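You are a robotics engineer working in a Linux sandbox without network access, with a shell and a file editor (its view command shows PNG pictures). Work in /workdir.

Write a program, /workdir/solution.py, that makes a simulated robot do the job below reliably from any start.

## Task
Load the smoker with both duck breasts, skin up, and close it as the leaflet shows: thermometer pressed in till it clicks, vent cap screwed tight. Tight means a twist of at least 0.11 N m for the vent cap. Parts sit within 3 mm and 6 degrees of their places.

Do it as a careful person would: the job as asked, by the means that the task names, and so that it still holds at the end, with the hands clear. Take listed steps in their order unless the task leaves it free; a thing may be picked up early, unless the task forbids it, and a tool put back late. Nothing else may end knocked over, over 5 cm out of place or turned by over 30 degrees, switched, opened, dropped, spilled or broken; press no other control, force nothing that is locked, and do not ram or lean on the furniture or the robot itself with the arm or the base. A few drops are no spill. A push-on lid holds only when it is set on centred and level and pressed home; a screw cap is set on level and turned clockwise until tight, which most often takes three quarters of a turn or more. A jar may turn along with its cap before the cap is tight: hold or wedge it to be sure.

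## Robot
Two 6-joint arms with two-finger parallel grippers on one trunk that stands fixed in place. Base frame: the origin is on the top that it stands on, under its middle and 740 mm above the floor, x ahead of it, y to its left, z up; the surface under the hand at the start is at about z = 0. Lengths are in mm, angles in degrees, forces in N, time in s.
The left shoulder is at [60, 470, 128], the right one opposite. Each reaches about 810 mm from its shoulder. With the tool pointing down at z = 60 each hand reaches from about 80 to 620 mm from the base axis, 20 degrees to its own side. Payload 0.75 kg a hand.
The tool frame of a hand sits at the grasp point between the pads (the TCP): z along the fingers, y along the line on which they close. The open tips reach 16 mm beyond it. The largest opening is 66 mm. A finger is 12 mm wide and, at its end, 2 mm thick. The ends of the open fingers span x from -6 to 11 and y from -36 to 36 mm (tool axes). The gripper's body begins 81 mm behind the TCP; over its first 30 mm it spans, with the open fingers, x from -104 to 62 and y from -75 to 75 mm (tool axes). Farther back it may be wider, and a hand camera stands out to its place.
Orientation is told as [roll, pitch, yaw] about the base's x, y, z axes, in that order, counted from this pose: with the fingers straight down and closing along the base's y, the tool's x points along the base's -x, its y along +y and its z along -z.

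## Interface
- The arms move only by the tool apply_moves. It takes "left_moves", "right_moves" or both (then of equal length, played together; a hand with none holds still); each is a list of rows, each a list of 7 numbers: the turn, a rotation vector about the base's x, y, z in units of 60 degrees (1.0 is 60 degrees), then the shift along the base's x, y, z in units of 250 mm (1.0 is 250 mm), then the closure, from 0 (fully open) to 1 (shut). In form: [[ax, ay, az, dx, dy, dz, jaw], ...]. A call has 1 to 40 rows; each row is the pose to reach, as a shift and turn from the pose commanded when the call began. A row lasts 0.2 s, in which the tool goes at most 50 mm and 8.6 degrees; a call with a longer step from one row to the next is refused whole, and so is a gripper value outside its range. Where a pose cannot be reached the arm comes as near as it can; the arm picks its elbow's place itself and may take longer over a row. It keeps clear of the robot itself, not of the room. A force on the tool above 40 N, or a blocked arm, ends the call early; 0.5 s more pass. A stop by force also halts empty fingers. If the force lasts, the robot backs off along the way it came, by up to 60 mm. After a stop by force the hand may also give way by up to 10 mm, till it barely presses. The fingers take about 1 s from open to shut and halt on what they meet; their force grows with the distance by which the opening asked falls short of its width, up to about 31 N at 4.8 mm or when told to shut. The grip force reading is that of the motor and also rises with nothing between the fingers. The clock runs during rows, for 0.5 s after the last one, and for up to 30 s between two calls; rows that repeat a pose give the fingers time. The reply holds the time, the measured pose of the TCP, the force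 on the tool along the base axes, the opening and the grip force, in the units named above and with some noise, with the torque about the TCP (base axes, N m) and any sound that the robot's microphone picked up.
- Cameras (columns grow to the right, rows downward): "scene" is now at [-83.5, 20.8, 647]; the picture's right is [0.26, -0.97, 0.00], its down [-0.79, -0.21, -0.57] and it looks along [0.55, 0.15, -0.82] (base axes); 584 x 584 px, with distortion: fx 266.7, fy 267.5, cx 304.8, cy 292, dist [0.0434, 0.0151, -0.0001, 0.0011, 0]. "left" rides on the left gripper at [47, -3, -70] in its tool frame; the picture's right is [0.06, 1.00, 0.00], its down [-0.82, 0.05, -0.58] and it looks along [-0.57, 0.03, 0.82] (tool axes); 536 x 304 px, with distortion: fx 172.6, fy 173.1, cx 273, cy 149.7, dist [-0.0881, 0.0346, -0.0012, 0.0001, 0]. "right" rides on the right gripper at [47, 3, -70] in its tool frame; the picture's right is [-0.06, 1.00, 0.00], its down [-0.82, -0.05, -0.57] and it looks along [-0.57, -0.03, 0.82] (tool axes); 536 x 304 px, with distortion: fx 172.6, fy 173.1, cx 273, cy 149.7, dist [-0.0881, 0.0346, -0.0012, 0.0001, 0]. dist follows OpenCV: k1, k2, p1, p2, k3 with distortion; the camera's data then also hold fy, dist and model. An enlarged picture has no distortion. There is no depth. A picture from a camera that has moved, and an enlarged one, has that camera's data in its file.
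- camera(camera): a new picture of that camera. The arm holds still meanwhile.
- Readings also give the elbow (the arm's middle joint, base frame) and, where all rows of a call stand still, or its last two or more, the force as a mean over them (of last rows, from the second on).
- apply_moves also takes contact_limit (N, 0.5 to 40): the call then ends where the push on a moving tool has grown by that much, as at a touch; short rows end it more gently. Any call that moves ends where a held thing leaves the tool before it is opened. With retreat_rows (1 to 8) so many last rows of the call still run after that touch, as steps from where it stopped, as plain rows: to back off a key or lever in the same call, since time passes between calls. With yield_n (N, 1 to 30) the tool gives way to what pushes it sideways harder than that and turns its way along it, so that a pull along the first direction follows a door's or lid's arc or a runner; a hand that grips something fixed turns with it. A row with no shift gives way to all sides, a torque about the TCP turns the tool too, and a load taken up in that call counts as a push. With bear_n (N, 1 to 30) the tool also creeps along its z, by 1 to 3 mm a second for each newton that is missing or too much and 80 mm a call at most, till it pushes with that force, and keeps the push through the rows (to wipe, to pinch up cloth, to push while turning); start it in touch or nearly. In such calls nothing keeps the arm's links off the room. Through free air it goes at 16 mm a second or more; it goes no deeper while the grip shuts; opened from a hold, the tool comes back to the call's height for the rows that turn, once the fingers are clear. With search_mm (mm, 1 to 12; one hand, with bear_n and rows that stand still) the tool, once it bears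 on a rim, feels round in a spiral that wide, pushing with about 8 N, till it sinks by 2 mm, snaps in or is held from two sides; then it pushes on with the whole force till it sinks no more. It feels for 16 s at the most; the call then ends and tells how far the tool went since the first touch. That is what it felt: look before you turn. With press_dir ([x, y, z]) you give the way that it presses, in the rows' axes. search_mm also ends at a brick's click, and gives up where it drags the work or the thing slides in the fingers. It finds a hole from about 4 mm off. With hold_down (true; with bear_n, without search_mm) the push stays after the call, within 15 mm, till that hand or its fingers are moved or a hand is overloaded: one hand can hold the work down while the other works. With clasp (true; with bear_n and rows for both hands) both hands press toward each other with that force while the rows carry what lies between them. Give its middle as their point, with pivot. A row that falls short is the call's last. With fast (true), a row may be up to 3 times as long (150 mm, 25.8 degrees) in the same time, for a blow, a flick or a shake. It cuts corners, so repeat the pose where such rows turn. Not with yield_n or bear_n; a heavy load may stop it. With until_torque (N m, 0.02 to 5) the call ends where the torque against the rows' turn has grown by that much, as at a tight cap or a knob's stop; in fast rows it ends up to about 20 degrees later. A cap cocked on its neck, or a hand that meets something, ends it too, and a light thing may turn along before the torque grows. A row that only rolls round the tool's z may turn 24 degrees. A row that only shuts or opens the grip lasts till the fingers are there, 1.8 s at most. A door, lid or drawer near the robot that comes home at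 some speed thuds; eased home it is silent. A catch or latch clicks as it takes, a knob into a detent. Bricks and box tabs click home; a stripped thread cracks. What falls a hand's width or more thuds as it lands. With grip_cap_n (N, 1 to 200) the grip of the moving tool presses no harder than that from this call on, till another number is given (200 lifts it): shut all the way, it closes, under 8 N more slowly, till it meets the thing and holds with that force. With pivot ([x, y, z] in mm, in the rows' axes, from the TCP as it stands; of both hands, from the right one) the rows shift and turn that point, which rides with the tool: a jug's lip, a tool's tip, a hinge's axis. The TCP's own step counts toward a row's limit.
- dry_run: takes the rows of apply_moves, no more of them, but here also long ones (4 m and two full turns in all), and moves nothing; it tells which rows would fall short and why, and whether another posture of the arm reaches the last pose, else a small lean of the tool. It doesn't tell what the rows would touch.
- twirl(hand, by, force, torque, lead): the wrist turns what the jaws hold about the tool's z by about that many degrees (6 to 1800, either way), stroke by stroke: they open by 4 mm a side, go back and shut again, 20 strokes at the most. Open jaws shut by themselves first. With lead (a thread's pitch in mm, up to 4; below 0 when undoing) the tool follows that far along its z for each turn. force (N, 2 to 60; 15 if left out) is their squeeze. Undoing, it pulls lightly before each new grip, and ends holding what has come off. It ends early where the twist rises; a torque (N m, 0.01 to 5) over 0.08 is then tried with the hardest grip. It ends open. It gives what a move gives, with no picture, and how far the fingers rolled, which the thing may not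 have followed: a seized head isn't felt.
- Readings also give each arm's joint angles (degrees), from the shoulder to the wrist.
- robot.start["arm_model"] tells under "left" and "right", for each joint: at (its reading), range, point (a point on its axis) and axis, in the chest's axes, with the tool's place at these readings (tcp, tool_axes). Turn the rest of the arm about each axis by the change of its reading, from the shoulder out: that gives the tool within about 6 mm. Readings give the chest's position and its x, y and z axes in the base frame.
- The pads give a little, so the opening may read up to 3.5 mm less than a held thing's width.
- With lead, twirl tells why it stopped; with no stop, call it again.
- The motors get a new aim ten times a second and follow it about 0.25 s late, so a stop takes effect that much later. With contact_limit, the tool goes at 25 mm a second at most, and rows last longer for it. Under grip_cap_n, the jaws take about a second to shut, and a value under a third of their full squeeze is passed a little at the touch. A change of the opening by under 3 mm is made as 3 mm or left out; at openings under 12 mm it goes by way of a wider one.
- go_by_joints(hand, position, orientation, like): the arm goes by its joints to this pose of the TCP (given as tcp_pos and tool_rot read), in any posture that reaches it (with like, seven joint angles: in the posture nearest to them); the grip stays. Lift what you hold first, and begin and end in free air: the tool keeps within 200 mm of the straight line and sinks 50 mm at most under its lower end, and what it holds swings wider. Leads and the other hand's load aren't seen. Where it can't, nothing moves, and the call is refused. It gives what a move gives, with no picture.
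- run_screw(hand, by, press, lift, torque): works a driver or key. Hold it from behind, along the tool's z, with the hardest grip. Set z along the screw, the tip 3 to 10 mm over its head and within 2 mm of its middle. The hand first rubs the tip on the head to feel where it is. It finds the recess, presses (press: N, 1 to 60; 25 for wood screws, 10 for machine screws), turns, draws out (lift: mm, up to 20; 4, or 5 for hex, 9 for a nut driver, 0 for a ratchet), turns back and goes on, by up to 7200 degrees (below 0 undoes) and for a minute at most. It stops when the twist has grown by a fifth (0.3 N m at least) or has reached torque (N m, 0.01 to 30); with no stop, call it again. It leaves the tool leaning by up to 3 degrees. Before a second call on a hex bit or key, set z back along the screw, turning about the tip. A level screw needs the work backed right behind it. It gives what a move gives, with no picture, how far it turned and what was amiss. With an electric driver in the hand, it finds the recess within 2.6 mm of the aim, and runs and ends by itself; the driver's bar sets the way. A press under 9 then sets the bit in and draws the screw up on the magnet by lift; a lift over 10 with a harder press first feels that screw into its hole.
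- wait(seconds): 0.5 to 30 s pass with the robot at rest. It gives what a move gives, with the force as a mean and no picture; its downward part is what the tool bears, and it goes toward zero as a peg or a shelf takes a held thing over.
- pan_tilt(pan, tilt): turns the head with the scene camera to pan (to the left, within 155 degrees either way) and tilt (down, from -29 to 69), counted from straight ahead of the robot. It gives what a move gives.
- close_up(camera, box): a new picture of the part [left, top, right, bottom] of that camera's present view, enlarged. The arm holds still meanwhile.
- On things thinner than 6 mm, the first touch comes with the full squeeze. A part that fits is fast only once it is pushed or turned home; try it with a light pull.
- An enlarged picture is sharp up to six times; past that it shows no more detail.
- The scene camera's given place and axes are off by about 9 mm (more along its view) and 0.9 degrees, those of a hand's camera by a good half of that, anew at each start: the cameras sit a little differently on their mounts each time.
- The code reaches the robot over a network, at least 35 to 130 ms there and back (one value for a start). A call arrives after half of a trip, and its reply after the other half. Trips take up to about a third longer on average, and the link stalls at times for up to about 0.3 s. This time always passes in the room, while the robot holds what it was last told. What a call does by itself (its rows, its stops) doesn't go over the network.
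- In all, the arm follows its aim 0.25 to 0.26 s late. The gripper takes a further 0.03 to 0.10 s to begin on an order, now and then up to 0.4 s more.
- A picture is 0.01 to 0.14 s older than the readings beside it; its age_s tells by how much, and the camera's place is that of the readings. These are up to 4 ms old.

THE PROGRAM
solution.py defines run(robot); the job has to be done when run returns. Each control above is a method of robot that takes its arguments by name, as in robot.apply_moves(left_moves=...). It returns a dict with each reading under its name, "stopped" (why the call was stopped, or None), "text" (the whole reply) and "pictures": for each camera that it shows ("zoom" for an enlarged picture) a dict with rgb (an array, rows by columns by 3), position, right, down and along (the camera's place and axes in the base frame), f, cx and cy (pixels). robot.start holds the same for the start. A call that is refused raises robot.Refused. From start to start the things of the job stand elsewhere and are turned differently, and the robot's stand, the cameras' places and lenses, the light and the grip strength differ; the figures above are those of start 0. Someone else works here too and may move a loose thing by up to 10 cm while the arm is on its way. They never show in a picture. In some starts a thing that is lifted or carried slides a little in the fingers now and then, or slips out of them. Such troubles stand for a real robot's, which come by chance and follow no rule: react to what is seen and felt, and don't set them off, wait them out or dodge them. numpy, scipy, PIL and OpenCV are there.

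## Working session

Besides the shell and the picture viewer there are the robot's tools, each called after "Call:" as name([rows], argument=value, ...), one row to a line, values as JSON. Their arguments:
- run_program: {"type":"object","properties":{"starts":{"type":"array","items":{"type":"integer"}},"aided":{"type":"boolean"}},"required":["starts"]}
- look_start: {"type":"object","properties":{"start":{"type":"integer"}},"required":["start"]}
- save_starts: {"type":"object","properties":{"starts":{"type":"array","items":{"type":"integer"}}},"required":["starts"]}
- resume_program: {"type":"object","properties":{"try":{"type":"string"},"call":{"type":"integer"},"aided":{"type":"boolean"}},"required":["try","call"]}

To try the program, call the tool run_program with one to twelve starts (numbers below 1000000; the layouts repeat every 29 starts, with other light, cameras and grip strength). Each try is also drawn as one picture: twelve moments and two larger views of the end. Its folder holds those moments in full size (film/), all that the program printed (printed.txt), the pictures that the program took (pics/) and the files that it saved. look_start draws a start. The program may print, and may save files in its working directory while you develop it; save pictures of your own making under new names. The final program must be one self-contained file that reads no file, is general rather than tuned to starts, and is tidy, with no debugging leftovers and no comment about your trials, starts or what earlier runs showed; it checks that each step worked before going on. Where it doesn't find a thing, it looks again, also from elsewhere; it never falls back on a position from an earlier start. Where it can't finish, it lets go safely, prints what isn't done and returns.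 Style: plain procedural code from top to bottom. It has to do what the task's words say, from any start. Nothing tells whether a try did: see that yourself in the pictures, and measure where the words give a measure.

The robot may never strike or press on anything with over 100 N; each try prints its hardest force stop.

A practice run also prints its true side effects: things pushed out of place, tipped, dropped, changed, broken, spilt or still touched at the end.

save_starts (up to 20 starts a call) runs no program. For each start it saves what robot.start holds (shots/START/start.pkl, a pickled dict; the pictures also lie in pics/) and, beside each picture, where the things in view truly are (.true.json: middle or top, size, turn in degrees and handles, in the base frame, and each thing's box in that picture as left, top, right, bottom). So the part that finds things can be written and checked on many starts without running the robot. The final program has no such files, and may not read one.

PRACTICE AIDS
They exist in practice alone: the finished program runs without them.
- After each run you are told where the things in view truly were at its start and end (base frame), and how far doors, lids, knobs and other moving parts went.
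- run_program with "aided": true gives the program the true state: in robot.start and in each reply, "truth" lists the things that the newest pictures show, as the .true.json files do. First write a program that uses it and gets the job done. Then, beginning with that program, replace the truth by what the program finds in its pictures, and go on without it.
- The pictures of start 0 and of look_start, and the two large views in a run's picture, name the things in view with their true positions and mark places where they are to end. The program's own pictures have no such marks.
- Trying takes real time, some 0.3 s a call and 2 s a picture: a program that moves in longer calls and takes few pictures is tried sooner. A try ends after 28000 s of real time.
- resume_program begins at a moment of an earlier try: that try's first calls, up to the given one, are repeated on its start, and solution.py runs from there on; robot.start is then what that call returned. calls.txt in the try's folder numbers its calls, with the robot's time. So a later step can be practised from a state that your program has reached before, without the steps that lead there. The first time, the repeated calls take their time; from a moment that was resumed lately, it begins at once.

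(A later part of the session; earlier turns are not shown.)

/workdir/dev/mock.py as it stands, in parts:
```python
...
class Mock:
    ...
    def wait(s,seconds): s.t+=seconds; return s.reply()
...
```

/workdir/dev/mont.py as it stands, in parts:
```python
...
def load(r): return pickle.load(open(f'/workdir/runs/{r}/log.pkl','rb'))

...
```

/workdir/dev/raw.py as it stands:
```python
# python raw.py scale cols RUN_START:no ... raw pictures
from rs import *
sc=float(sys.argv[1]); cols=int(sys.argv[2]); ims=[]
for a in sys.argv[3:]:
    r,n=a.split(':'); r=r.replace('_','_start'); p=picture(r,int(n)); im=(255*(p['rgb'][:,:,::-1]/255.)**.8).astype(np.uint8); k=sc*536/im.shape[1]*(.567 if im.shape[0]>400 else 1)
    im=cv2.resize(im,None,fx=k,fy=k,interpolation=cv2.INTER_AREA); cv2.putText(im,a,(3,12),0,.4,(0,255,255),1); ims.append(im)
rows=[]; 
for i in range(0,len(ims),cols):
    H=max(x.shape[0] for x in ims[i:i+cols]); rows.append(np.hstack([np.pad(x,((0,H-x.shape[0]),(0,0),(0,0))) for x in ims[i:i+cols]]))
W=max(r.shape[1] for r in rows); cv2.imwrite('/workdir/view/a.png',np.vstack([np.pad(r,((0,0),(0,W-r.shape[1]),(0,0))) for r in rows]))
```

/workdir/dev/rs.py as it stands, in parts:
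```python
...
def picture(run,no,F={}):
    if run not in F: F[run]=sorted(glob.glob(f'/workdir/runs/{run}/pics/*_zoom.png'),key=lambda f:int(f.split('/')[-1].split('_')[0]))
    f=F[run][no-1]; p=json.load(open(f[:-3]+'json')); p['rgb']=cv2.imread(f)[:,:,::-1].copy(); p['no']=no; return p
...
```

Call:
run_program(starts=[436,438,439,442,443,447,449,453,455,456,457,458], aided=false)

```text
start 436: the program ran to its end; ended at 900 s after 941 calls; force stops 0; side effects: none; picture: runs/034_start436/film.png
truly, at the start (base frame, mm): smoker pan middle [324.0, 10.0, 47.0], turned 161.0 degrees; steel cup middle [270.0, 220.0, 17.0], turned 68.0 degrees; oak chip puck middle [444.0, 218.0, 19.0], turned 156.0 degrees; drip tray middle [277.0, 409.0, 20.0], turned -87.0 degrees; wire rack middle [442.0, 419.0, 37.0], turned -87.0 degrees; duck breast middle [239.0, -270.0, 22.0], turned -91.0 degrees; duck breast middle [270.0, -364.0, 22.0], turned -90.0 degrees; smoker lid middle [430.0, -290.0, 29.0], turned -87.0 degrees; dial thermometer middle [257.0, -439.0, 35.0], turned -87.0 degrees; vent cap middle [217.0, -205.0, 18.0], turned 34.0 degrees; duck board middle [361.0, -314.0, 22.0], turned -87.0 degrees; smoker leaflet middle [641.0, 5.0, 133.0], turned -91.0 degrees; rack board middle [357.0, 369.0, 5.0], turned -87.0 degrees
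truly, at the end (base frame, mm): smoker pan middle [323.0, 11.0, 47.0], turned 160.0 degrees; steel cup middle [323.0, 11.0, 12.0], turned 48.0 degrees; oak chip puck middle [323.0, 11.0, 19.0], turned 122.0 degrees; drip tray middle [323.0, 10.0, 41.0], turned 160.0 degrees; wire rack middle [324.0, 11.0, 62.0], turned 160.0 degrees; duck breast middle [277.0, 28.0, 75.0], turned -20.0 degrees; duck breast middle [369.0, -6.0, 75.0], turned -20.0 degrees; smoker lid middle [323.0, 12.0, 107.0], turned -20.0 degrees; dial thermometer middle [415.0, -21.0, 97.0], turned -16.0 degrees; vent cap middle [240.0, 42.0, 107.0], turned 44.0 degrees; blue tea towel middle [324.0, -589.0, 27.0], its own corners [[218.0, -520.0, 1.0], [353.0, -593.0, 1.0], [464.0, -575.0, 4.0], [229.0, -560.0, 38.0]], 15% lying open; rack board middle [357.0, 369.0, 5.0], turned -87.0 degrees; duck board middle [361.0, -314.0, 22.0], turned -87.0 degrees
The smoker is loaded and closed.

start 438: the program ran to its end; ended at 2042 s after 1334 calls; force stops 0; side effects: none; picture: runs/034_start438/film.png
truly, at the start (base frame, mm): smoker pan middle [348.0, 236.0, 47.0], turned -160.0 degrees; steel cup middle [263.0, 435.0, 17.0], turned -90.0 degrees; oak chip puck middle [458.0, 437.0, 19.0], turned -20.0 degrees; drip tray middle [242.0, 627.0, 20.0], turned -11.0 degrees; wire rack middle [460.0, 610.0, 37.0], turned -90.0 degrees; duck breast middle [309.0, -28.0, 22.0], turned -171.0 degrees; duck breast middle [280.0, -155.0, 22.0], turned -93.0 degrees; smoker lid middle [443.0, -90.0, 29.0], turned -90.0 degrees; dial thermometer middle [263.0, -230.0, 35.0], turned -90.0 degrees; vent cap middle [182.0, -33.0, 9.0], turned 52.0 degrees; blue tea towel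 middle [324.0, -389.0, 27.0], its own corners [[218.0, -320.0, 1.0], [353.0, -393.0, 1.0], [464.0, -375.0, 4.0], [229.0, -360.0, 38.0]], 15% lying open; rack board middle [373.0, 565.0, 5.0], turned -90.0 degrees; duck board middle [373.0, -110.0, 22.0], turned -90.0 degrees
truly, at the end (base frame, mm): smoker pan middle [348.0, 236.0, 47.0], turned -160.0 degrees; steel cup middle [347.0, 236.0, 12.0], turned -116.0 degrees; oak chip puck middle [347.0, 235.0, 19.0], turned -50.0 degrees; drip tray middle [349.0, 237.0, 41.0], turned -160.0 degrees; wire rack middle [348.0, 236.0, 62.0], turned -160.0 degrees; duck breast middle [301.0, 220.0, 75.0], turned -160.0 degrees; duck breast middle [395.0, 254.0, 75.0], turned 20.0 degrees; smoker lid middle [349.0, 236.0, 107.0], turned 20.0 degrees; dial thermometer middle [442.0, 269.0, 97.0], turned 57.0 degrees; vent cap middle [267.0, 206.0, 107.0], turned 42.0 degrees; blue tea towel middle [324.0, -389.0, 27.0], its own corners [[218.0, -320.0, 1.0], [353.0, -393.0, 1.0], [464.0, -375.0, 4.0], [229.0, -360.0, 38.0]], 15% lying open; rack board middle [373.0, 565.0, 5.0], turned -90.0 degrees
The smoker is loaded and closed.

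start 439: the program ran to its end; ended at 2145 s after 1427 calls; force stops 0; side effects: none; picture: runs/034_start439/film.png
truly, at the start (base frame, mm): smoker pan middle [333.0, 65.0, 47.0], turned -155.0 degrees; steel cup middle [294.0, 300.0, 17.0], turned -89.0 degrees; oak chip puck middle [431.0, 294.0, 19.0], turned -98.0 degrees; drip tray middle [296.0, 476.0, 20.0], turned -93.0 degrees; wire rack middle [460.0, 460.0, 37.0], turned -90.0 degrees; duck breast middle [199.0, -296.0, 19.0], turned -73.0 degrees; duck breast middle [315.0, -337.0, 22.0], turned 6.0 degrees; smoker lid middle [443.0, -249.0, 29.0], turned -89.0 degrees; dial thermometer middle [233.0, -377.0, 22.0], turned -16.0 degrees; vent cap middle [260.0, -122.0, 18.0], turned -74.0 degrees; duck board middle [374.0, -270.0, 22.0], turned -89.0 degrees; smoker leaflet middle [646.0, 106.0, 133.0], turned -90.0 degrees; rack board middle [373.0, 415.0, 5.0], turned -90.0 degrees
truly, at the end (base frame, mm): smoker pan middle [333.0, 66.0, 47.0], turned -155.0 degrees; steel cup middle [334.0, 65.0, 12.0], turned -80.0 degrees; drip tray middle [333.0, 67.0, 41.0], turned -155.0 degrees; wire rack middle [334.0, 66.0, 62.0], turned -155.0 degrees; duck breast middle [289.0, 45.0, 75.0], turned -154.0 degrees; duck breast middle [379.0, 87.0, 75.0], turned 25.0 degrees; smoker lid middle [334.0, 67.0, 107.0], turned 25.0 degrees; dial thermometer middle [61.0, -22.0, 23.0], turned -47.0 degrees; vent cap middle [260.0, -123.0, 18.0], turned -74.0 degrees; blue tea towel middle [325.0, -542.0, 26.0], its own corners [[219.0, -469.0, 1.0], [353.0, -543.0, 1.0], [464.0, -525.0, 4.0], [234.0, -514.0, 42.0]], 16% lying open; rack board middle [373.0, 415.0, 5.0],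 turned -90.0 degrees; duck board middle [374.0, -270.0, 22.0], turned -89.0 degrees
Not done: thermometer, cap

start 442: the program ran to its end; ended at 748 s after 772 calls; force stops 0; side effects: none; picture: runs/034_start442/film.png
truly, at the start (base frame, mm): smoker pan middle [352.0, 121.0, 47.0], turned -156.0 degrees; steel cup middle [227.0, 335.0, 17.0], turned 62.0 degrees; oak chip puck middle [414.0, 305.0, 19.0], turned -158.0 degrees; drip tray middle [295.0, 510.0, 20.0], turned -90.0 degrees; wire rack middle [460.0, 510.0, 37.0], turned -90.0 degrees; duck breast middle [146.0, -105.0, 13.0], turned -169.0 degrees; duck breast middle [133.0, -290.0, 13.0], turned -24.0 degrees; smoker lid middle [523.0, -221.0, 29.0], turned 8.0 degrees; dial thermometer middle [349.0, -216.0, 22.0], turned -44.0 degrees; vent cap middle [325.0, -151.0, 18.0], turned -158.0 degrees; rack board middle [373.0, 465.0, 5.0], turned -90.0 degrees; duck board middle [373.0, -210.0, 22.0], turned -90.0 degrees; smoker leaflet middle [648.0, 131.0, 133.0], turned -90.0 degrees
truly, at the end (base frame, mm): smoker pan middle [352.0, 122.0, 47.0], turned -156.0 degrees; oak chip puck middle [353.0, 120.0, 19.0], turned -176.0 degrees; drip tray middle [351.0, 122.0, 41.0], turned -156.0 degrees; wire rack middle [352.0, 122.0, 62.0], turned -156.0 degrees; smoker lid middle [352.0, 122.0, 107.0], turned 24.0 degrees; dial thermometer middle [441.0, 162.0, 97.0], turned 112.0 degrees; vent cap middle [271.0, 86.0, 107.0], turned -133.0 degrees; blue tea towel middle [324.0, -489.0, 27.0], its own corners [[218.0, -419.0, 1.0], [353.0, -493.0, 1.0], [464.0, -475.0, 4.0], [230.0, -460.0, 38.0]], 15% lying open; rack board middle [373.0, 465.0, 5.0],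 turned -90.0 degrees; duck board middle [373.0, -210.0, 22.0], turned -90.0 degrees
The smoker is loaded and closed.

start 443: the program ran to its end; ended at 766 s after 790 calls; force stops 0; side effects: none; picture: runs/034_start443/film.png
truly, at the start (base frame, mm): smoker pan middle [313.0, 39.0, 47.0], turned 23.0 degrees; steel cup middle [263.0, 235.0, 17.0], turned -90.0 degrees; oak chip puck middle [341.0, 227.0, 19.0], turned -65.0 degrees; drip tray middle [295.0, 410.0, 20.0], turned -90.0 degrees; wire rack middle [460.0, 410.0, 37.0], turned -90.0 degrees; duck breast middle [256.0, -272.0, 22.0], turned -84.0 degrees; duck breast middle [258.0, -362.0, 22.0], turned -92.0 degrees; smoker lid middle [420.0, -294.0, 29.0], turned -89.0 degrees; dial thermometer middle [242.0, -437.0, 35.0], turned -89.0 degrees; vent cap middle [297.0, -182.0, 18.0], turned 67.0 degrees; duck board middle [350.0, -315.0, 22.0], turned -89.0 degrees; smoker leaflet middle [643.0, 17.0, 133.0], turned -90.0 degrees; rack board middle [373.0, 365.0, 5.0], turned -90.0 degrees
truly, at the end (base frame, mm): smoker pan middle [313.0, 39.0, 47.0], turned 23.0 degrees; steel cup middle [312.0, 39.0, 12.0], turned -96.0 degrees; oak chip puck middle [312.0, 39.0, 19.0], turned -71.0 degrees; drip tray middle [314.0, 40.0, 41.0], turned -157.0 degrees; wire rack middle [313.0, 40.0, 62.0], turned -156.0 degrees; duck breast middle [359.0, 60.0, 75.0], turned 24.0 degrees; duck breast middle [267.0, 20.0, 75.0], turned 23.0 degrees; smoker lid middle [313.0, 39.0, 107.0], turned 23.0 degrees; dial thermometer middle [403.0, 77.0, 97.0], turned -126.0 degrees; vent cap middle [232.0, 4.0, 107.0], turned 90.0 degrees; blue tea towel middle [324.0, -589.0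, 27.0], its own corners [[218.0, -519.0, 1.0], [353.0, -593.0, 1.0], [464.0, -575.0, 4.0], [230.0, -560.0, 38.0]], 15% lying open; rack board middle [373.0, 365.0, 5.0], turned -90.0 degrees; duck board middle [350.0, -315.0, 22.0], turned -89.0 degrees
The smoker is loaded and closed.

start 447: the program ran to its end; ended at 734 s after 760 calls; force stops 0; side effects: none; picture: runs/034_start447/film.png
truly, at the start (base frame, mm): smoker pan middle [351.0, 14.0, 47.0], turned -19.0 degrees; steel cup middle [236.0, 225.0, 17.0], turned -103.0 degrees; oak chip puck middle [404.0, 232.0, 19.0], turned -96.0 degrees; drip tray middle [288.0, 395.0, 20.0], turned -89.0 degrees; wire rack middle [453.0, 399.0, 37.0], turned -89.0 degrees; duck breast middle [280.0, -265.0, 22.0], turned -85.0 degrees; duck breast middle [280.0, -355.0, 22.0], turned -93.0 degrees; smoker lid middle [443.0, -290.0, 29.0], turned -90.0 degrees; dial thermometer middle [263.0, -430.0, 35.0], turned -90.0 degrees; vent cap middle [125.0, -333.0, 9.0], turned -83.0 degrees; duck board middle [373.0, -310.0, 22.0], turned -90.0 degrees; smoker leaflet middle [643.0, 20.0, 133.0], turned -90.0 degrees; rack board middle [367.0, 352.0, 5.0], turned -89.0 degrees
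truly, at the end (base frame, mm): smoker pan middle [350.0, 14.0, 47.0], turned -19.0 degrees; steel cup middle [352.0, 14.0, 12.0], turned -123.0 degrees; oak chip puck middle [352.0, 14.0, 19.0], turned -130.0 degrees; drip tray middle [351.0, 13.0, 41.0], turned 161.0 degrees; wire rack middle [350.0, 13.0, 62.0], turned 162.0 degrees; duck breast middle [302.0, 30.0, 75.0], turned -18.0 degrees; smoker lid middle [350.0, 15.0, 107.0], turned -19.0 degrees; dial thermometer middle [443.0, -17.0, 97.0], turned -109.0 degrees; vent cap middle [267.0, 43.0, 107.0], turned 33.0 degrees; blue tea towel middle [324.0, -589.0, 27.0], its own corners [[218.0, -520.0, 1.0], [353.0, -593.0, 1.0], [464.0, -575.0, 4.0], [229.0, -560.0, 38.0]], 15% lying open; rack board middle [367.0, 352.0, 5.0], turned -89.0 degrees; duck board middle [373.0, -310.0, 22.0], turned -90.0 degrees
The smoker is loaded and closed.

start 449: the program ran to its end; ended at 829 s after 821 calls; force stops 0; side effects: none; picture: runs/034_start449/film.png
truly, at the start (base frame, mm): smoker pan middle [353.0, 0.0, 47.0], turned 25.0 degrees; steel cup middle [218.0, 225.0, 17.0], turned -167.0 degrees; oak chip puck middle [348.0, 196.0, 16.0], turned -125.0 degrees; drip tray middle [288.0, 414.0, 20.0], turned -90.0 degrees; wire rack middle [453.0, 415.0, 37.0], turned -90.0 degrees; duck breast middle [266.0, -215.0, 22.0], turned 122.0 degrees; duck breast middle [280.0, -355.0, 22.0], turned -93.0 degrees; smoker lid middle [443.0, -290.0, 29.0], turned -90.0 degrees; dial thermometer middle [280.0, -434.0, 34.0], turned -152.0 degrees; vent cap middle [86.0, -263.0, 9.0], turned -15.0 degrees; duck board middle [373.0, -310.0, 22.0], turned -90.0 degrees; smoker leaflet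 middle [644.0, 31.0, 133.0], turned -90.0 degrees; rack board middle [366.0, 370.0, 5.0], turned -90.0 degrees
truly, at the end (base frame, mm): smoker pan middle [353.0, 0.0, 47.0], turned 25.0 degrees; steel cup middle [353.0, 1.0, 12.0], turned -172.0 degrees; oak chip puck middle [353.0, 0.0, 19.0], turned -162.0 degrees; drip tray middle [353.0, -1.0, 41.0], turned -155.0 degrees; wire rack middle [350.0, -2.0, 62.0], turned -155.0 degrees; duck breast middle [396.0, 20.0, 75.0], turned 25.0 degrees; duck breast middle [307.0, -22.0, 75.0], turned 25.0 degrees; smoker lid middle [353.0, 0.0, 107.0], turned 25.0 degrees; dial thermometer middle [442.0, 41.0, 97.0], turned -67.0 degrees; vent cap middle [273.0, -37.0, 107.0], turned -49.0 degrees; blue tea towel middle [324.0, -589.0, 27.0], its own corners [[218.0, -520.0, 1.0], [353.0, -593.0, 1.0], [464.0, -575.0, 4.0], [229.0, -560.0, 38.0]], 15% lying open; rack board middle [366.0, 370.0, 5.0], turned -90.0 degrees; duck board middle [373.0, -310.0, 22.0], turned -90.0 degrees
The smoker is loaded and closed.

start 453: the program ran to its end; ended at 879 s after 920 calls; force stops 1, the hardest at 40 N; side effects: none; picture: runs/034_start453/film.png
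truly, at the start (base frame, mm): smoker pan middle [357.0, 118.0, 47.0], turned -92.0 degrees; steel cup middle [280.0, 331.0, 17.0], turned -6.0 degrees; oak chip puck middle [397.0, 336.0, 19.0], turned -121.0 degrees; drip tray middle [264.0, 529.0, 20.0], turned 115.0 degrees; wire rack middle [456.0, 528.0, 37.0], turned -88.0 degrees; duck breast middle [280.0, -165.0, 22.0], turned -85.0 degrees; duck breast middle [280.0, -255.0, 22.0], turned -93.0 degrees; smoker lid middle [443.0, -190.0, 29.0], turned -90.0 degrees; dial thermometer middle [283.0, -333.0, 22.0], turned 99.0 degrees; vent cap middle [171.0, -50.0, 9.0], turned -36.0 degrees; duck board middle [373.0, -210.0, 22.0], turned -90.0 degrees; smoker leaflet middle [650.0, 147.0, 133.0], turned -89.0 degrees; rack board middle [370.0, 480.0, 5.0], turned -88.0 degrees
truly, at the end (base frame, mm): smoker pan middle [357.0, 118.0, 47.0], turned -92.0 degrees; steel cup middle [356.0, 117.0, 12.0], turned -24.0 degrees; oak chip puck middle [357.0, 118.0, 19.0], turned -152.0 degrees; drip tray middle [356.0, 117.0, 41.0], turned 88.0 degrees; wire rack middle [356.0, 118.0, 62.0], turned -92.0 degrees; smoker lid middle [356.0, 119.0, 107.0], turned -92.0 degrees; dial thermometer middle [352.0, 21.0, 97.0], turned -22.0 degrees; vent cap middle [359.0, 207.0, 107.0], turned 10.0 degrees; blue tea towel middle [324.0, -489.0, 27.0], its own corners [[218.0, -419.0, 1.0], [353.0, -493.0, 1.0], [464.0, -475.0, 4.0], [230.0, -460.0, 38.0]], 15% lying open; rack board middle [370.0, 480.0, 5.0], turned -88.0 degrees; duck board middle [373.0, -210.0, 22.0], turned -90.0 degrees
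The smoker is loaded and closed.

start 455: the program ran to its end; ended at 1096 s after 1207 calls; force stops 4, the hardest at 40 N; side effects: none; picture: runs/034_start455/film.png
truly, at the start (base frame, mm): smoker pan middle [343.0, 71.0, 47.0], turned -154.0 degrees; steel cup middle [306.0, 273.0, 17.0], turned -25.0 degrees; oak chip puck middle [430.0, 279.0, 19.0], turned 111.0 degrees; drip tray middle [295.0, 460.0, 20.0], turned -90.0 degrees; wire rack middle [460.0, 460.0, 37.0], turned -90.0 degrees; duck breast middle [282.0, -168.0, 22.0], turned 106.0 degrees; duck breast middle [280.0, -305.0, 22.0], turned -93.0 degrees; smoker lid middle [511.0, -297.0, 29.0], turned 91.0 degrees; dial thermometer middle [363.0, -380.0, 22.0], turned -111.0 degrees; vent cap middle [154.0, -135.0, 9.0], turned 96.0 degrees; duck board middle [373.0, -260.0, 22.0], turned -90.0 degrees; rack board middle [373.0, 415.0, 5.0], turned -90.0 degrees; smoker leaflet middle [647.0, 132.0, 133.0], turned -88.0 degrees
truly, at the end (base frame, mm): smoker pan middle [337.0, 61.0, 47.0], turned -154.0 degrees; steel cup middle [339.0, 61.0, 12.0], turned -31.0 degrees; oak chip puck middle [338.0, 60.0, 19.0], turned 94.0 degrees; drip tray middle [338.0, 59.0, 41.0], turned -154.0 degrees; wire rack middle [336.0, 61.0, 62.0], turned -154.0 degrees; duck breast middle [293.0, 38.0, 75.0], turned -153.0 degrees; smoker lid middle [338.0, 61.0, 107.0], turned 26.0 degrees; dial thermometer middle [426.0, 104.0, 97.0], turned -23.0 degrees; vent cap middle [259.0, 23.0, 107.0], turned 89.0 degrees; blue tea towel middle [324.0, -539.0, 27.0], its own corners [[218.0, -469.0, 1.0], [353.0, -543.0, 1.0], [464.0, -525.0, 4.0], [230.0, -510.0, 38.0]],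 15% lying open; rack board middle [373.0, 415.0, 5.0], turned -90.0 degrees; duck board middle [373.0, -260.0, 22.0], turned -90.0 degrees
The smoker is loaded and closed.

start 456: the program ran to its end; ended at 837 s after 797 calls; force stops 0; side effects: none; picture: runs/034_start456/film.png
truly, at the start (base frame, mm): smoker pan middle [308.0, 120.0, 47.0], turned -90.0 degrees; steel cup middle [448.0, 320.0, 17.0], turned 14.0 degrees; oak chip puck middle [279.0, 306.0, 19.0], turned 97.0 degrees; drip tray middle [295.0, 510.0, 20.0], turned -90.0 degrees; wire rack middle [460.0, 510.0, 37.0], turned -90.0 degrees; duck breast middle [264.0, -167.0, 22.0], turned -86.0 degrees; duck breast middle [263.0, -257.0, 22.0], turned -94.0 degrees; smoker lid middle [495.0, -243.0, 29.0], turned -22.0 degrees; dial thermometer middle [126.0, -311.0, 25.0], turned 37.0 degrees; vent cap middle [215.0, -69.0, 18.0], turned 23.0 degrees; duck board middle [357.0, -213.0, 22.0], turned -91.0 degrees; rack board middle [373.0, 465.0, 5.0], turned -90.0 degrees; smoker leaflet middle [649.0, 123.0, 133.0], turned -90.0 degrees
truly, at the end (base frame, mm): smoker pan middle [308.0, 120.0, 47.0], turned -90.0 degrees; steel cup middle [307.0, 119.0, 12.0], turned 4.0 degrees; oak chip puck middle [308.0, 119.0, 19.0], turned 85.0 degrees; drip tray middle [307.0, 121.0, 41.0], turned -90.0 degrees; wire rack middle [307.0, 120.0, 62.0], turned -90.0 degrees; duck breast middle [308.0, 70.0, 75.0], turned 90.0 degrees; duck breast middle [307.0, 169.0, 75.0], turned -90.0 degrees; smoker lid middle [308.0, 121.0, 107.0], turned -90.0 degrees; dial thermometer middle [307.0, 23.0, 97.0], turned -80.0 degrees; vent cap middle [308.0, 209.0, 107.0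], turned 56.0 degrees; blue tea towel middle [324.0, -489.0, 27.0], its own corners [[218.0, -420.0, 1.0], [353.0, -493.0, 1.0], [464.0, -475.0, 4.0], [229.0, -460.0, 38.0]], 15% lying open; rack board middle [373.0, 465.0, 5.0], turned -90.0 degrees; duck board middle [356.0, -213.0, 22.0], turned -91.0 degrees
The smoker is loaded and closed.

start 457: the program ran to its end; ended at 899 s after 965 calls; force stops 0; side effects: none; picture: runs/034_start457/film.png
truly, at the start (base frame, mm): smoker pan middle [371.0, 121.0, 47.0], turned -141.0 degrees; steel cup middle [224.0, 334.0, 17.0], turned -157.0 degrees; oak chip puck middle [425.0, 316.0, 19.0], turned -3.0 degrees; drip tray middle [244.0, 517.0, 20.0], turned -92.0 degrees; wire rack middle [460.0, 510.0, 37.0], turned -90.0 degrees; duck breast middle [134.0, -158.0, 13.0], turned 71.0 degrees; duck breast middle [124.0, -303.0, 13.0], turned 33.0 degrees; smoker lid middle [447.0, -207.0, 29.0], turned -89.0 degrees; dial thermometer middle [263.0, -330.0, 35.0], turned -90.0 degrees; vent cap middle [300.0, -152.0, 18.0], turned 163.0 degrees; duck board middle [373.0, -210.0, 22.0], turned -90.0 degrees; smoker leaflet middle [643.0, 120.0, 133.0], turned -90.0 degrees; rack board middle [373.0, 465.0, 5.0], turned -90.0 degrees
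truly, at the end (base frame, mm): smoker pan middle [371.0, 121.0, 47.0], turned -142.0 degrees; steel cup middle [371.0, 120.0, 12.0], turned -164.0 degrees; oak chip puck middle [371.0, 120.0, 19.0], turned -40.0 degrees; drip tray middle [372.0, 121.0, 41.0], turned -141.0 degrees; wire rack middle [371.0, 121.0, 62.0], turned -141.0 degrees; smoker lid middle [371.0, 123.0, 107.0], turned 38.0 degrees; dial thermometer middle [448.0, 183.0, 97.0], turned -40.0 degrees; vent cap middle [302.0, 68.0, 107.0], turned -177.0 degrees; blue tea towel middle [324.0, -489.0, 27.0], its own corners [[218.0, -420.0, 1.0], [353.0, -493.0, 1.0], [464.0, -475.0, 4.0], [229.0, -460.0, 38.0]], 15% lying open; rack board middle [373.0, 465.0, 5.0], turned -90.0 degrees; duck board middle [373.0, -209.0, 22.0], turned -90.0 degrees
The smoker is loaded and closed.

start 458: the program ran to its end; ended at 799 s after 834 calls; force stops 0; side effects: none; picture: runs/034_start458/film.png
truly, at the start (base frame, mm): smoker pan middle [349.0, 35.0, 47.0], turned 7.0 degrees; steel cup middle [263.0, 285.0, 17.0], turned -90.0 degrees; oak chip puck middle [404.0, 307.0, 19.0], turned -155.0 degrees; drip tray middle [297.0, 469.0, 20.0], turned -92.0 degrees; wire rack middle [460.0, 460.0, 37.0], turned -90.0 degrees; duck breast middle [132.0, -143.0, 13.0], turned 3.0 degrees; duck breast middle [280.0, -305.0, 22.0], turned -93.0 degrees; smoker lid middle [480.0, -295.0, 29.0], turned 70.0 degrees; dial thermometer middle [263.0, -380.0, 35.0], turned -90.0 degrees; vent cap middle [309.0, -129.0, 18.0], turned 155.0 degrees; duck board middle [373.0, -260.0, 22.0], turned -90.0 degrees; rack board middle [373.0, 415.0, 5.0], turned -90.0 degrees; smoker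 leaflet middle [643.0, 70.0, 133.0], turned -90.0 degrees
truly, at the end (base frame, mm): smoker pan middle [349.0, 36.0, 47.0], turned 7.0 degrees; steel cup middle [349.0, 35.0, 12.0], turned -98.0 degrees; oak chip puck middle [349.0, 35.0, 19.0], turned -176.0 degrees; drip tray middle [351.0, 37.0, 41.0], turned -173.0 degrees; wire rack middle [349.0, 37.0, 62.0], turned -173.0 degrees; duck breast middle [299.0, 31.0, 75.0], turned 8.0 degrees; smoker lid middle [350.0, 35.0, 107.0], turned 7.0 degrees; dial thermometer middle [447.0, 47.0, 97.0], turned 7.0 degrees; vent cap middle [262.0, 25.0, 107.0], turned 176.0 degrees; blue tea towel middle [324.0, -539.0, 27.0], its own corners [[218.0, -469.0, 1.0], [353.0, -543.0, 1.0], [464.0, -525.0, 4.0], [230.0, -510.0, 38.0]], 15% lying open; rack board middle [373.0, 415.0, 5.0], turned -90.0 degrees; duck board middle [373.0, -260.0, 22.0], turned -90.0 degrees
The smoker is loaded and closed.
```

```bash
cd /workdir; cmp solution.py dev/sol_034.py && echo same; ls runs/034_start439 runs/034_start439/film; cat runs/034_start439/printed.txt | head; head -5 runs/034_start455/calls.txt; grep -v "apply_moves$\|close_up$\|go_by_joints$" runs/034_start455/calls.txt | head -20; grep -v "apply_moves$\|close_up$\|go_by_joints$" runs/034_start453/calls.txt | head; cat runs/034_start439/pics/$(ls runs/034_start439/pics | grep zoom.json | head -1)
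```

```text
same
runs/034_start439:
calls.txt
film
film.png
pics
printed.txt
solution.py

runs/034_start439/film:
00_0s.png
01_59s.png
02_104s.png
03_190s.png
04_300s.png
05_459s.png
06_661s.png
07_818s.png
08_1011s.png
09_1395s.png
10_1788s.png
11_2145s.png
Not done: thermometer, cap
1 1.7 s go_by_joints
2 3.5 s go_by_joints
3 5.0 s apply_moves
4 5.1 s close_up
5 5.2 s close_up
{"position": [216.5, 466.8, 357.6], "right": [-0.0565, 0.9984, 0.0045], "down": [0.8283, 0.0443, 0.5585], "along": [0.5574, 0.0352, -0.8295], "f": 165.7, "cx": 271.4, "cy": 150.0, "age_s": 0.123}
```

View /workdir/runs/034_start439/film.png

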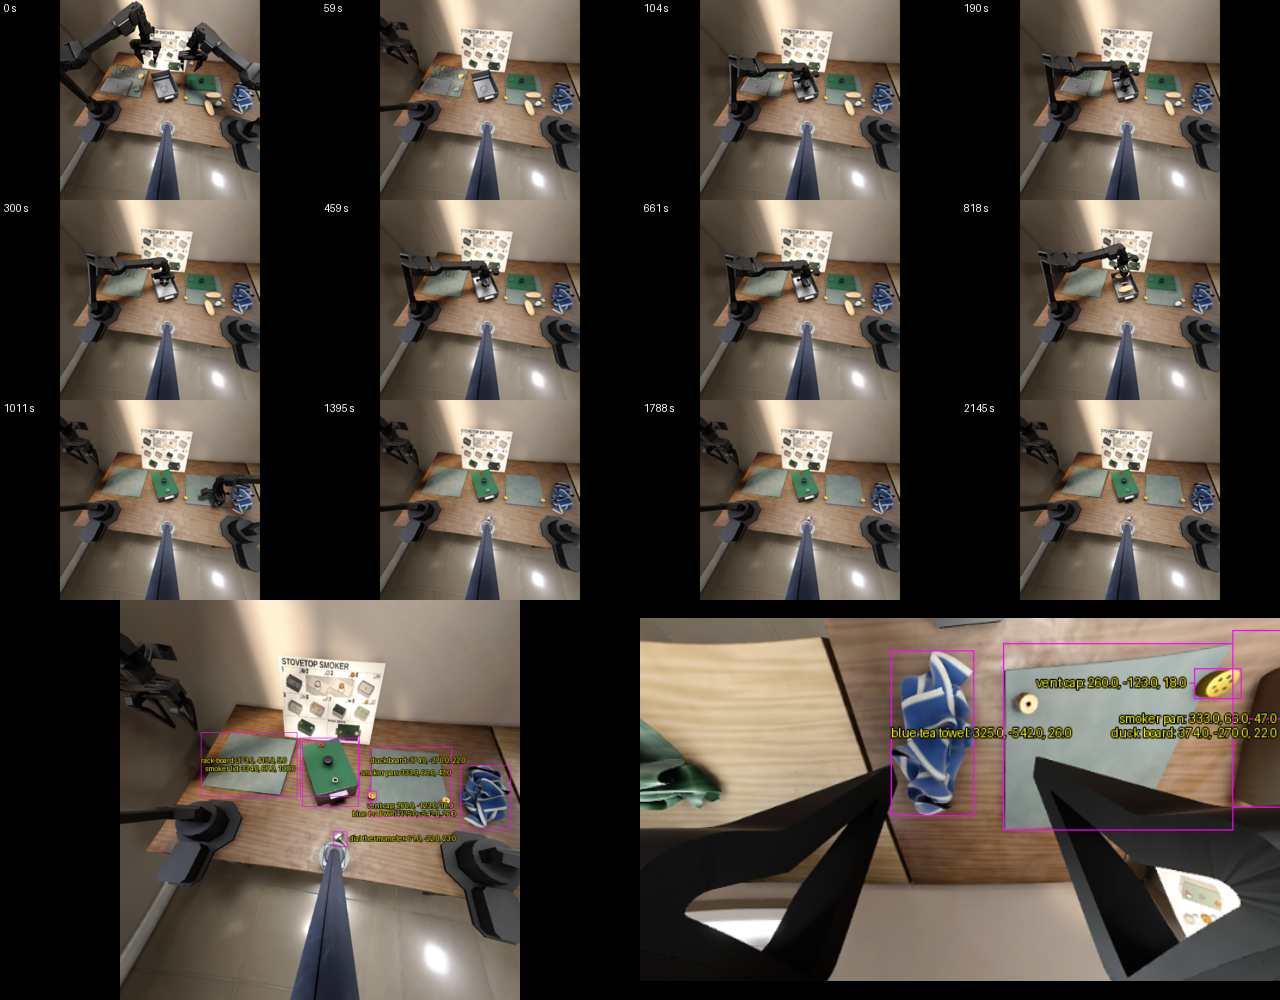

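```bash
cd /workdir/dev; cat > tl.py <<'E'
# python tl.py RUN_START t0 t1: timeline of an unlogged run (picture numbers, camera, place)
from rs import *
run=sys.argv[1].replace('_','_start'); t0,t1=map(float,sys.argv[2:4])
C=[l.split() for l in open(f'/workdir/runs/{run}/calls.txt')]; k=0; out=[]; last=None
for c in C:
    if c[3]!='close_up': continue
    k+=1
    if not t0<=float(c[1])<=t1: continue
    F=picture.__defaults__[0]; run in F or picture(run,1); j=json.load(open(F[run][k-1][:-3]+'json')); p=np.round(j['position']).astype(int)
    key='S' if p[2]>600 else '%d,%d,%d'%tuple(p)
    if key==last: out[-1][2]+=1
    else: out.append([f'#{k}/c{c[0]}/t{float(c[1]):.0f}',key,1])
    last=key
print('  '.join(f'{a}:{b}'+(f'x{n}' if n>1 else '') for a,b,n in out))
E
python tl.py 034_439 930 1500
```

```text
#567/c1099/t932:316,346,253  #568/c1104/t942:311,-217,255  #569/c1105/t945:312,-217,256  #570/c1108/t951:292,-138,301  #571/c1109/t955:292,-137,301  #572/c1114/t967:261,399,257  #573/c1115/t971:261,399,256  #574/c1120/t986:100,-264,254x2  #576/c1122/t990:100,-263,254  #577/c1125/t996:178,-275,186x3  #580/c1130/t1006:288,-351,179  #581/c1132/t1008:270,-361,144  #582/c1134/t1009:260,-372,116  #583/c1141/t1022:Sx11  #594/c1154/t1044:86,-180,114  #595/c1155/t1048:85,-179,114  #596/c1156/t1054:86,-178,114  #597/c1159/t1090:Sx11  #608/c1172/t1111:145,-165,107  #609/c1173/t1115:145,-164,107  #610/c1174/t1119:145,-163,107  #611/c1177/t1156:Sx11  #622/c1190/t1194:145,-165,107  #623/c1191/t1200:145,-163,107x2  #625/c1195/t1240:Sx11  #636/c1208/t1278:145,-164,108  #637/c1209/t1282:145,-163,109  #638/c1210/t1286:145,-162,109  #639/c1213/t1323:Sx11  #650/c1226/t1361:145,-164,106  #651/c1227/t1367:145,-163,107  #652/c1228/t1372:145,-162,107  #653/c1233/t1404:185,2,120  #654/c1235/t1406:161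,8,89  #655/c1241/t1417:Sx11  #666/c1254/t1455:145,-164,108  #667/c1255/t1459:146,-163,108  #668/c1256/t1465:146,-163,109
```

```bash
cd /workdir/dev; sed -n 1130,1142p ../runs/034_start439/calls.txt | tr '\n' ';'; python raw.py 0.75 4 034_439:574 034_439:579 034_439:581 034_439:582 034_439:593 034_439:594 034_439:596 034_439:610 034_439:653 034_439:654 034_439:665 034_439:668
```

```text
1130 1006.0 s close_up;1131 1007.7 s apply_moves;1132 1007.8 s close_up;1133 1009.2 s apply_moves;1134 1009.3 s close_up;1135 1010.8 s apply_moves;1136 1013.1 s apply_moves;1137 1014.9 s apply_moves;1138 1016.7 s apply_moves;1139 1020.7 s apply_moves;1140 1021.5 s go_by_joints;1141 1021.6 s close_up;1142 1021.7 s close_up;
```

View /workdir/view/a.png

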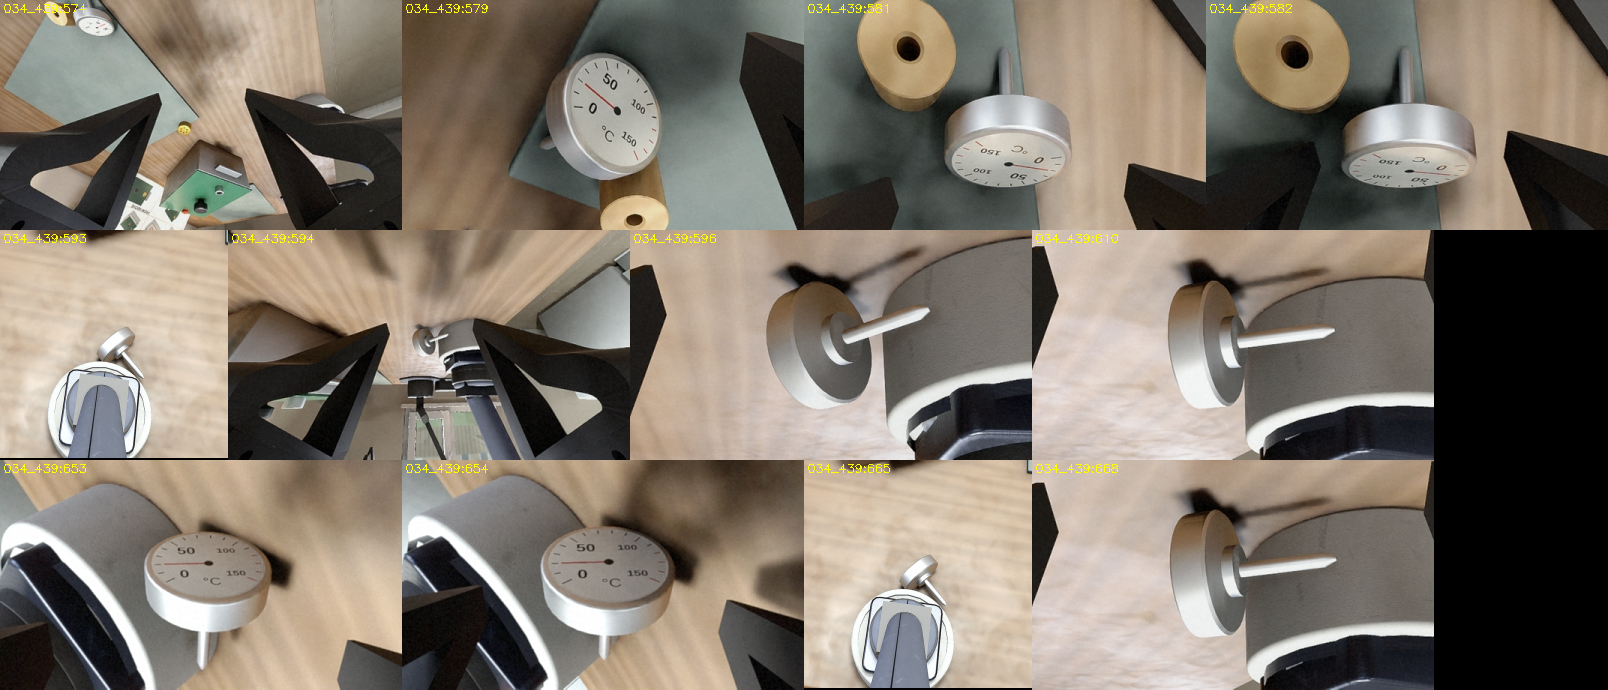

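```bash
cd /workdir/dev; python tl.py 034_449 130 480; cat > exp16.py <<'E'
import time
def run(robot):
    s=robot.start; print(s['text'][:900])
    print([ (t['name'],t['centre'],t['tilt']) for t in s.get('truth',[]) if 'therm' in t['name']])
    for k in range(3):
        r=robot.camera(camera='right'); r=robot.camera(camera='scene'); print(r['t'],r['right_width'],[ (t['centre'],t['tilt']) for t in r.get('truth',[]) if 'therm' in t['name']]); robot.wait(seconds=1)
E
printf "import sys; sys.path.insert(0,'/workdir/dev')\nfrom exp16 import run\n" > ../solution.py; cat src/30_belief.py | sed -n 1,200p
```

```text
#73/c111/t131:317,38,187  #74/c112/t131:S  #75/c121/t140:320,41,100  #76/c122/t140:S  #77/c126/t144:317,40,100  #78/c127/t144:S  #79/c132/t148:318,40,100  #80/c133/t148:S  #81/c135/t150:319,39,92  #82/c136/t150:S  #83/c140/t156:318,37,190  #84/c143/t162:Sx9  #93/c154/t168:262,252,174x3  #96/c159/t173:284,168,164  #97/c161/t175:288,178,126  #98/c163/t176:293,185,96  #99/c166/t180:293,188,124  #100/c168/t184:319,38,191  #101/c169/t185:S  #102/c170/t185:319,38,190  #103/c171/t185:S  #104/c175/t190:319,39,113  #105/c176/t190:S  #106/c184/t197:319,39,113  #107/c185/t197:S  #108/c189/t200:320,39,112  #109/c190/t201:S  #110/c193/t203:320,38,111  #111/c194/t203:S  #112/c196/t205:318,40,98  #113/c197/t205:S  #114/c201/t211:319,40,193  #115/c204/t217:Sx10  #125/c216/t223:222,421,167  #126/c218/t225:227,422,128  #127/c220/t227:231,417,96  #128/c225/t232:230,420,126  #129/c227/t238:330,47,196  #130/c228/t238:S  #131/c233/t242:330,45,189  #132/c234/t242:S  #133/c243/t252:330,46,123  #134/c244/t252:S  #135/c248/t255:329,45,120  #136/c249/t255:S  #137/c251/t257:329,44,117  #138/c252/t257:S  #139/c256/t263:331,44,189  #140/c259/t269:Sx11  #151/c272/t276:395,408,191  #152/c274/t278:395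,408,156  #153/c276/t280:400,407,125  #154/c279/t283:400,407,155  #155/c281/t288:317,37,218  #156/c282/t289:S  #157/c284/t290:316,35,215  #158/c285/t290:S  #159/c294/t299:318,32,151  #160/c295/t299:S  #161/c303/t306:316,32,150  #162/c304/t306:S  #163/c308/t309:317,34,154  #164/c309/t310:S  #165/c317/t316:317,32,149  #166/c318/t316:S  #167/c322/t322:318,30,213  #168/c325/t329:Sx13  #181/c340/t336:237,-348,168  #182/c342/t338:234,-350,130  #183/c344/t339:235,-351,100  #184/c347/t344:235,-354,130  #185/c349/t350:322,-59,197  #186/c350/t350:S  #187/c351/t350:322,-59,196  #188/c352/t351:S  #189/c355/t353:322,-59,162  #190/c356/t354:S  #191/c361/t358:320,-58,162  #192/c362/t358:S  #193/c367/t362:320,-58,157  #194/c368/t362:S  #195/c372/t366:319,-58,202  #196/c375/t373:Sx13  #209/c390/t380:176,-263,141  #210/c395/t388:Sx14  #224/c411/t396:300,-262,171  #225/c413/t398:290,-262,140  #226/c415/t400:282,-265,109  #227/c419/t404:279,-264,140  #228/c421/t410:369,38,206  #229/c422/t411:S  #230/c428/t415:372,37,200  #231/c429/t416:S  #232/c437/t423:371,37,168  #233/c438/t423:S  #234/c443/t427:372,37,169  #235/c444/t427:S  #236/c449/t431:372,36,164  #237/c450/t432:S  #238/c454/t436:371,36,209  #239/c457/t443:Sx15  #254/c474/t453:408,-230,171  #255/c476/t455:411,-237,131  #256/c478/t457:412,-240,100  #257/c481/t460:412,-242,130  #258/c483/t466:317,-45,201  #259/c484/t467:S  #260/c486/t468:317,-44,198  #261/c487/t468:S  #262/c496/t476:318,-43,188  #263/c497/t476:S  #264/c499/t479:318,-43,176  #265/c500/t479:S
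# ---------------------------------------------------------------- belief
# An arm's errors are its joints' offsets, their play, their sag under its own weight, their sag under
# a load and its base's place.

PLAY = np.array([0.25, 0.15, 0.2, 0.25, 0.25, 0.15])
PLAY_TRAVEL = np.array([1.5, 8.0, 8.0, 1.5, 2.0, 2.0])
SPREAD = {**{hand: np.r_[0.9, 0.9, 0.9, 2.2, 2.2, 2.2, PLAY, 0.5, 0.5, 0.4, 0.4, 0.0, 1.5, 1.5, 1.0] for hand in HANDS},
          **{hand + ' camera': np.r_[4.5, 4.5, 4.5, 0.4, 0.4, 0.4] for hand in HANDS},
          'scene camera': np.r_[5.0, 5.0, 10.0, 0.7, 0.7, 0.7],
          **{name: np.ones(6) for name in PARTS}}
ENDS = np.cumsum([len(spread) for spread in SPREAD.values()])
SLOT = {name: np.arange(end - len(spread), end) for (name, spread), end in zip(SPREAD.items(), ENDS)}
FIT_NOISE = np.array([0.25, 0.25, 0.3, 0.15, 0.15, 0.1])


def camera_pose(picture):
    T = shift(*picture['position'])
    u, _, v = np.linalg.svd(np.array([picture['right'], picture['down'], picture['along']]).T)
    T[:3, :3] = u @ v
    return T


def begin(robot):
    """Set up the state, in which no part is known yet."""
    start = robot.start
    state.clear()
    state.update(robot=robot, reply=start, lens=start['pictures'], head=camera_pose(start['pictures']['scene']),
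                 errors=np.zeros(ENDS[-1]), cover=np.diag(np.concatenate(list(SPREAD.values())) ** 2),
                 poses={}, parent={}, fitted=set(), fallen=set(), fixtures={}, heard=[], failures=[], tried=[], setbacks=0, before=None,
                 random=np.random.default_rng(0),
                 drive={hand: dict(jaw=0.0, weight=0.0, emptied=False, rub=np.ones(6)) for hand in HANDS},
                 q={hand: joints(hand, read_pose(start, hand)) for hand in HANDS},
                 mount={hand: inv(read_pose(start, hand)) @ camera_pose(start['pictures'][hand]) for hand in HANDS})


def joint_errors(hand, q, errors):
    """By how much the true joint angles differ from the readings q."""
    e = errors[SLOT[hand]]
    elbow, wrist, tool = links(hand, q)
    outward = np.array([np.cos(np.radians(q[0])), np.sin(np.radians(q[0])), 0])
    weight = np.cross(tool[:3, 2], [0, 0, -1])
    wrist_levers = [weight @ wrist[:3, 2], weight @ wrist[:3, 1]]
    reaches = [(a[:3, 3] - b) @ outward / 300 for a, b in ((wrist, SHOULDER[hand]), (tool, SHOULDER[hand]), (tool, elbow[:3, 3]))]
    sag = e[12:16] * [reaches[0] - 1.3, reaches[2] - 1, *wrist_levers] + e[16] * np.r_[reaches[1:], 2 * np.array(wrist_levers)]
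    return e[:6] + e[6:12] + np.r_[0, sag, 0]


def where(name, errors=None):
    """The believed true pose of a hand, a camera or a part."""
    errors = state['errors'] if errors is None else errors
    e = errors[SLOT[name]]
    if name in HANDS:
        q = state['q'][name]
        return shift(*e[17:]) @ links(name, q + joint_errors(name, q, errors))[2]
    if name == 'scene camera':
        return state['head'] @ twist(e)
    if name.endswith('camera'):
        hand = name.split()[0]
        return where(hand, errors) @ state['mount'][hand] @ twist(e)
    own = state['poses'][name] @ twist(e)
    return where(state['parent'][name], errors) @ own if state['parent'][name] else own


def centre(name):
    return carry(where(name), middle_of(kind_of(name)))


def holder(name):
    return state['parent'].get(name) if state['parent'].get(name) in HANDS else None


def load_of(hand):
    return [name for name in state['poses'] if holder(name) == hand]


def lineage(name):
    """A thing and all that carries it."""
    parent = name.split()[0] if name.endswith('camera') else state['parent'].get(name)
    return {name} | (lineage(parent) if parent in SLOT else set())


def forget(slots):
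    state['errors'][slots] = state['cover'][slots] = state['cover'][:, slots] = 0


def loosen(name, spread):
    """Trust a part's pose less: along its carrier's axes, and about the fingertips if it is held."""
    own = state['poses'][name]
    pivot = shift(z=8) if holder(name) else shift(*own[:3, 3])
    root = np.array([untwist(inv(own) @ pivot @ twist(d) @ inv(pivot) @ own) for d in np.diag(spread) / 100]).T * 100
    state['cover'][np.ix_(SLOT[name], SLOT[name])] += root @ root.T


def set_part(name, T, spread, parent=None):
    """Believe anew that a part is at T: in a hand, on another part or loose."""
    if holder(name):
        expect_load(holder(name), 0.0)
    state['poses'][name] = inv(where(parent)) @ T if parent else T
    state['parent'][name] = parent
    forget(SLOT[name])
    loosen(name, spread)


def expect_load(hand, weight):
    """Believe that an arm sags under this weight (N)."""
    slot = SLOT[hand][16]
    forget(slot)
    state['errors'][slot], state['cover'][slot, slot], state['drive'][hand]['weight'] = 0.04 * weight, (0.024 * weight) ** 2, weight


def note_joints(hand, q):
    """Take in new readings. A joint's play is forgotten as it moves."""
    keep = np.exp(-abs(q - state['q'][hand]) / PLAY_TRAVEL)
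    i = SLOT[hand][6:12]
    state['q'][hand] = q
    state['errors'][i] *= keep
    state['cover'][i] *= keep[:, None]
    state['cover'][:, i] *= keep
    state['cover'][i, i] += (1 - keep ** 2) * PLAY ** 2


def relation(viewer, name):
    """The pose of one thing in the frame of another, and its derivative by the errors."""
    T = inv(where(viewer)) @ where(name)
    slope = np.zeros((6, ENDS[-1]))
    for key in lineage(viewer) ^ lineage(name):
        for i in SLOT[key]:
            errors = state['errors'].copy()
            errors[i] += 0.1
            slope[:, i] = untwist(inv(T) @ inv(where(viewer, errors)) @ where(name, errors)) / 0.1
    return T, slope


def learn(slope, root, change, precision):
    """Take in a fit, which is told in units of its prior's spread (root)."""
    gain = state['cover'] @ slope.T @ inv(root).T
    state['errors'] += gain @ change
    state['cover'] -= gain @ (np.eye(6) - inv(precision)) @ gain.T
    for name in state['poses']:
        state['poses'][name] = state['poses'][name] @ twist(state['errors'][SLOT[name]])
        state['errors'][SLOT[name]] = 0


def assume_level(name, carrier, z):
    """Believe that a part rests level at this height on its carrier."""
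    T, slope = relation(carrier, name)
    root = np.linalg.cholesky(slope @ state['cover'] @ slope.T + np.eye(6) * 1e-3)
    spread = np.array([1e3, 1e3, 0.4, 0.25, 0.25, 1e3])
    miss = untwist(inv(T) @ shift(*T[:2, 3], z) @ turn(z=yaw_of(T))) / spread
    weight = root / spread[:, None]
    precision = np.eye(6) + weight.T @ weight
    learn(slope, root, np.linalg.solve(precision, weight.T @ miss), precision)
```

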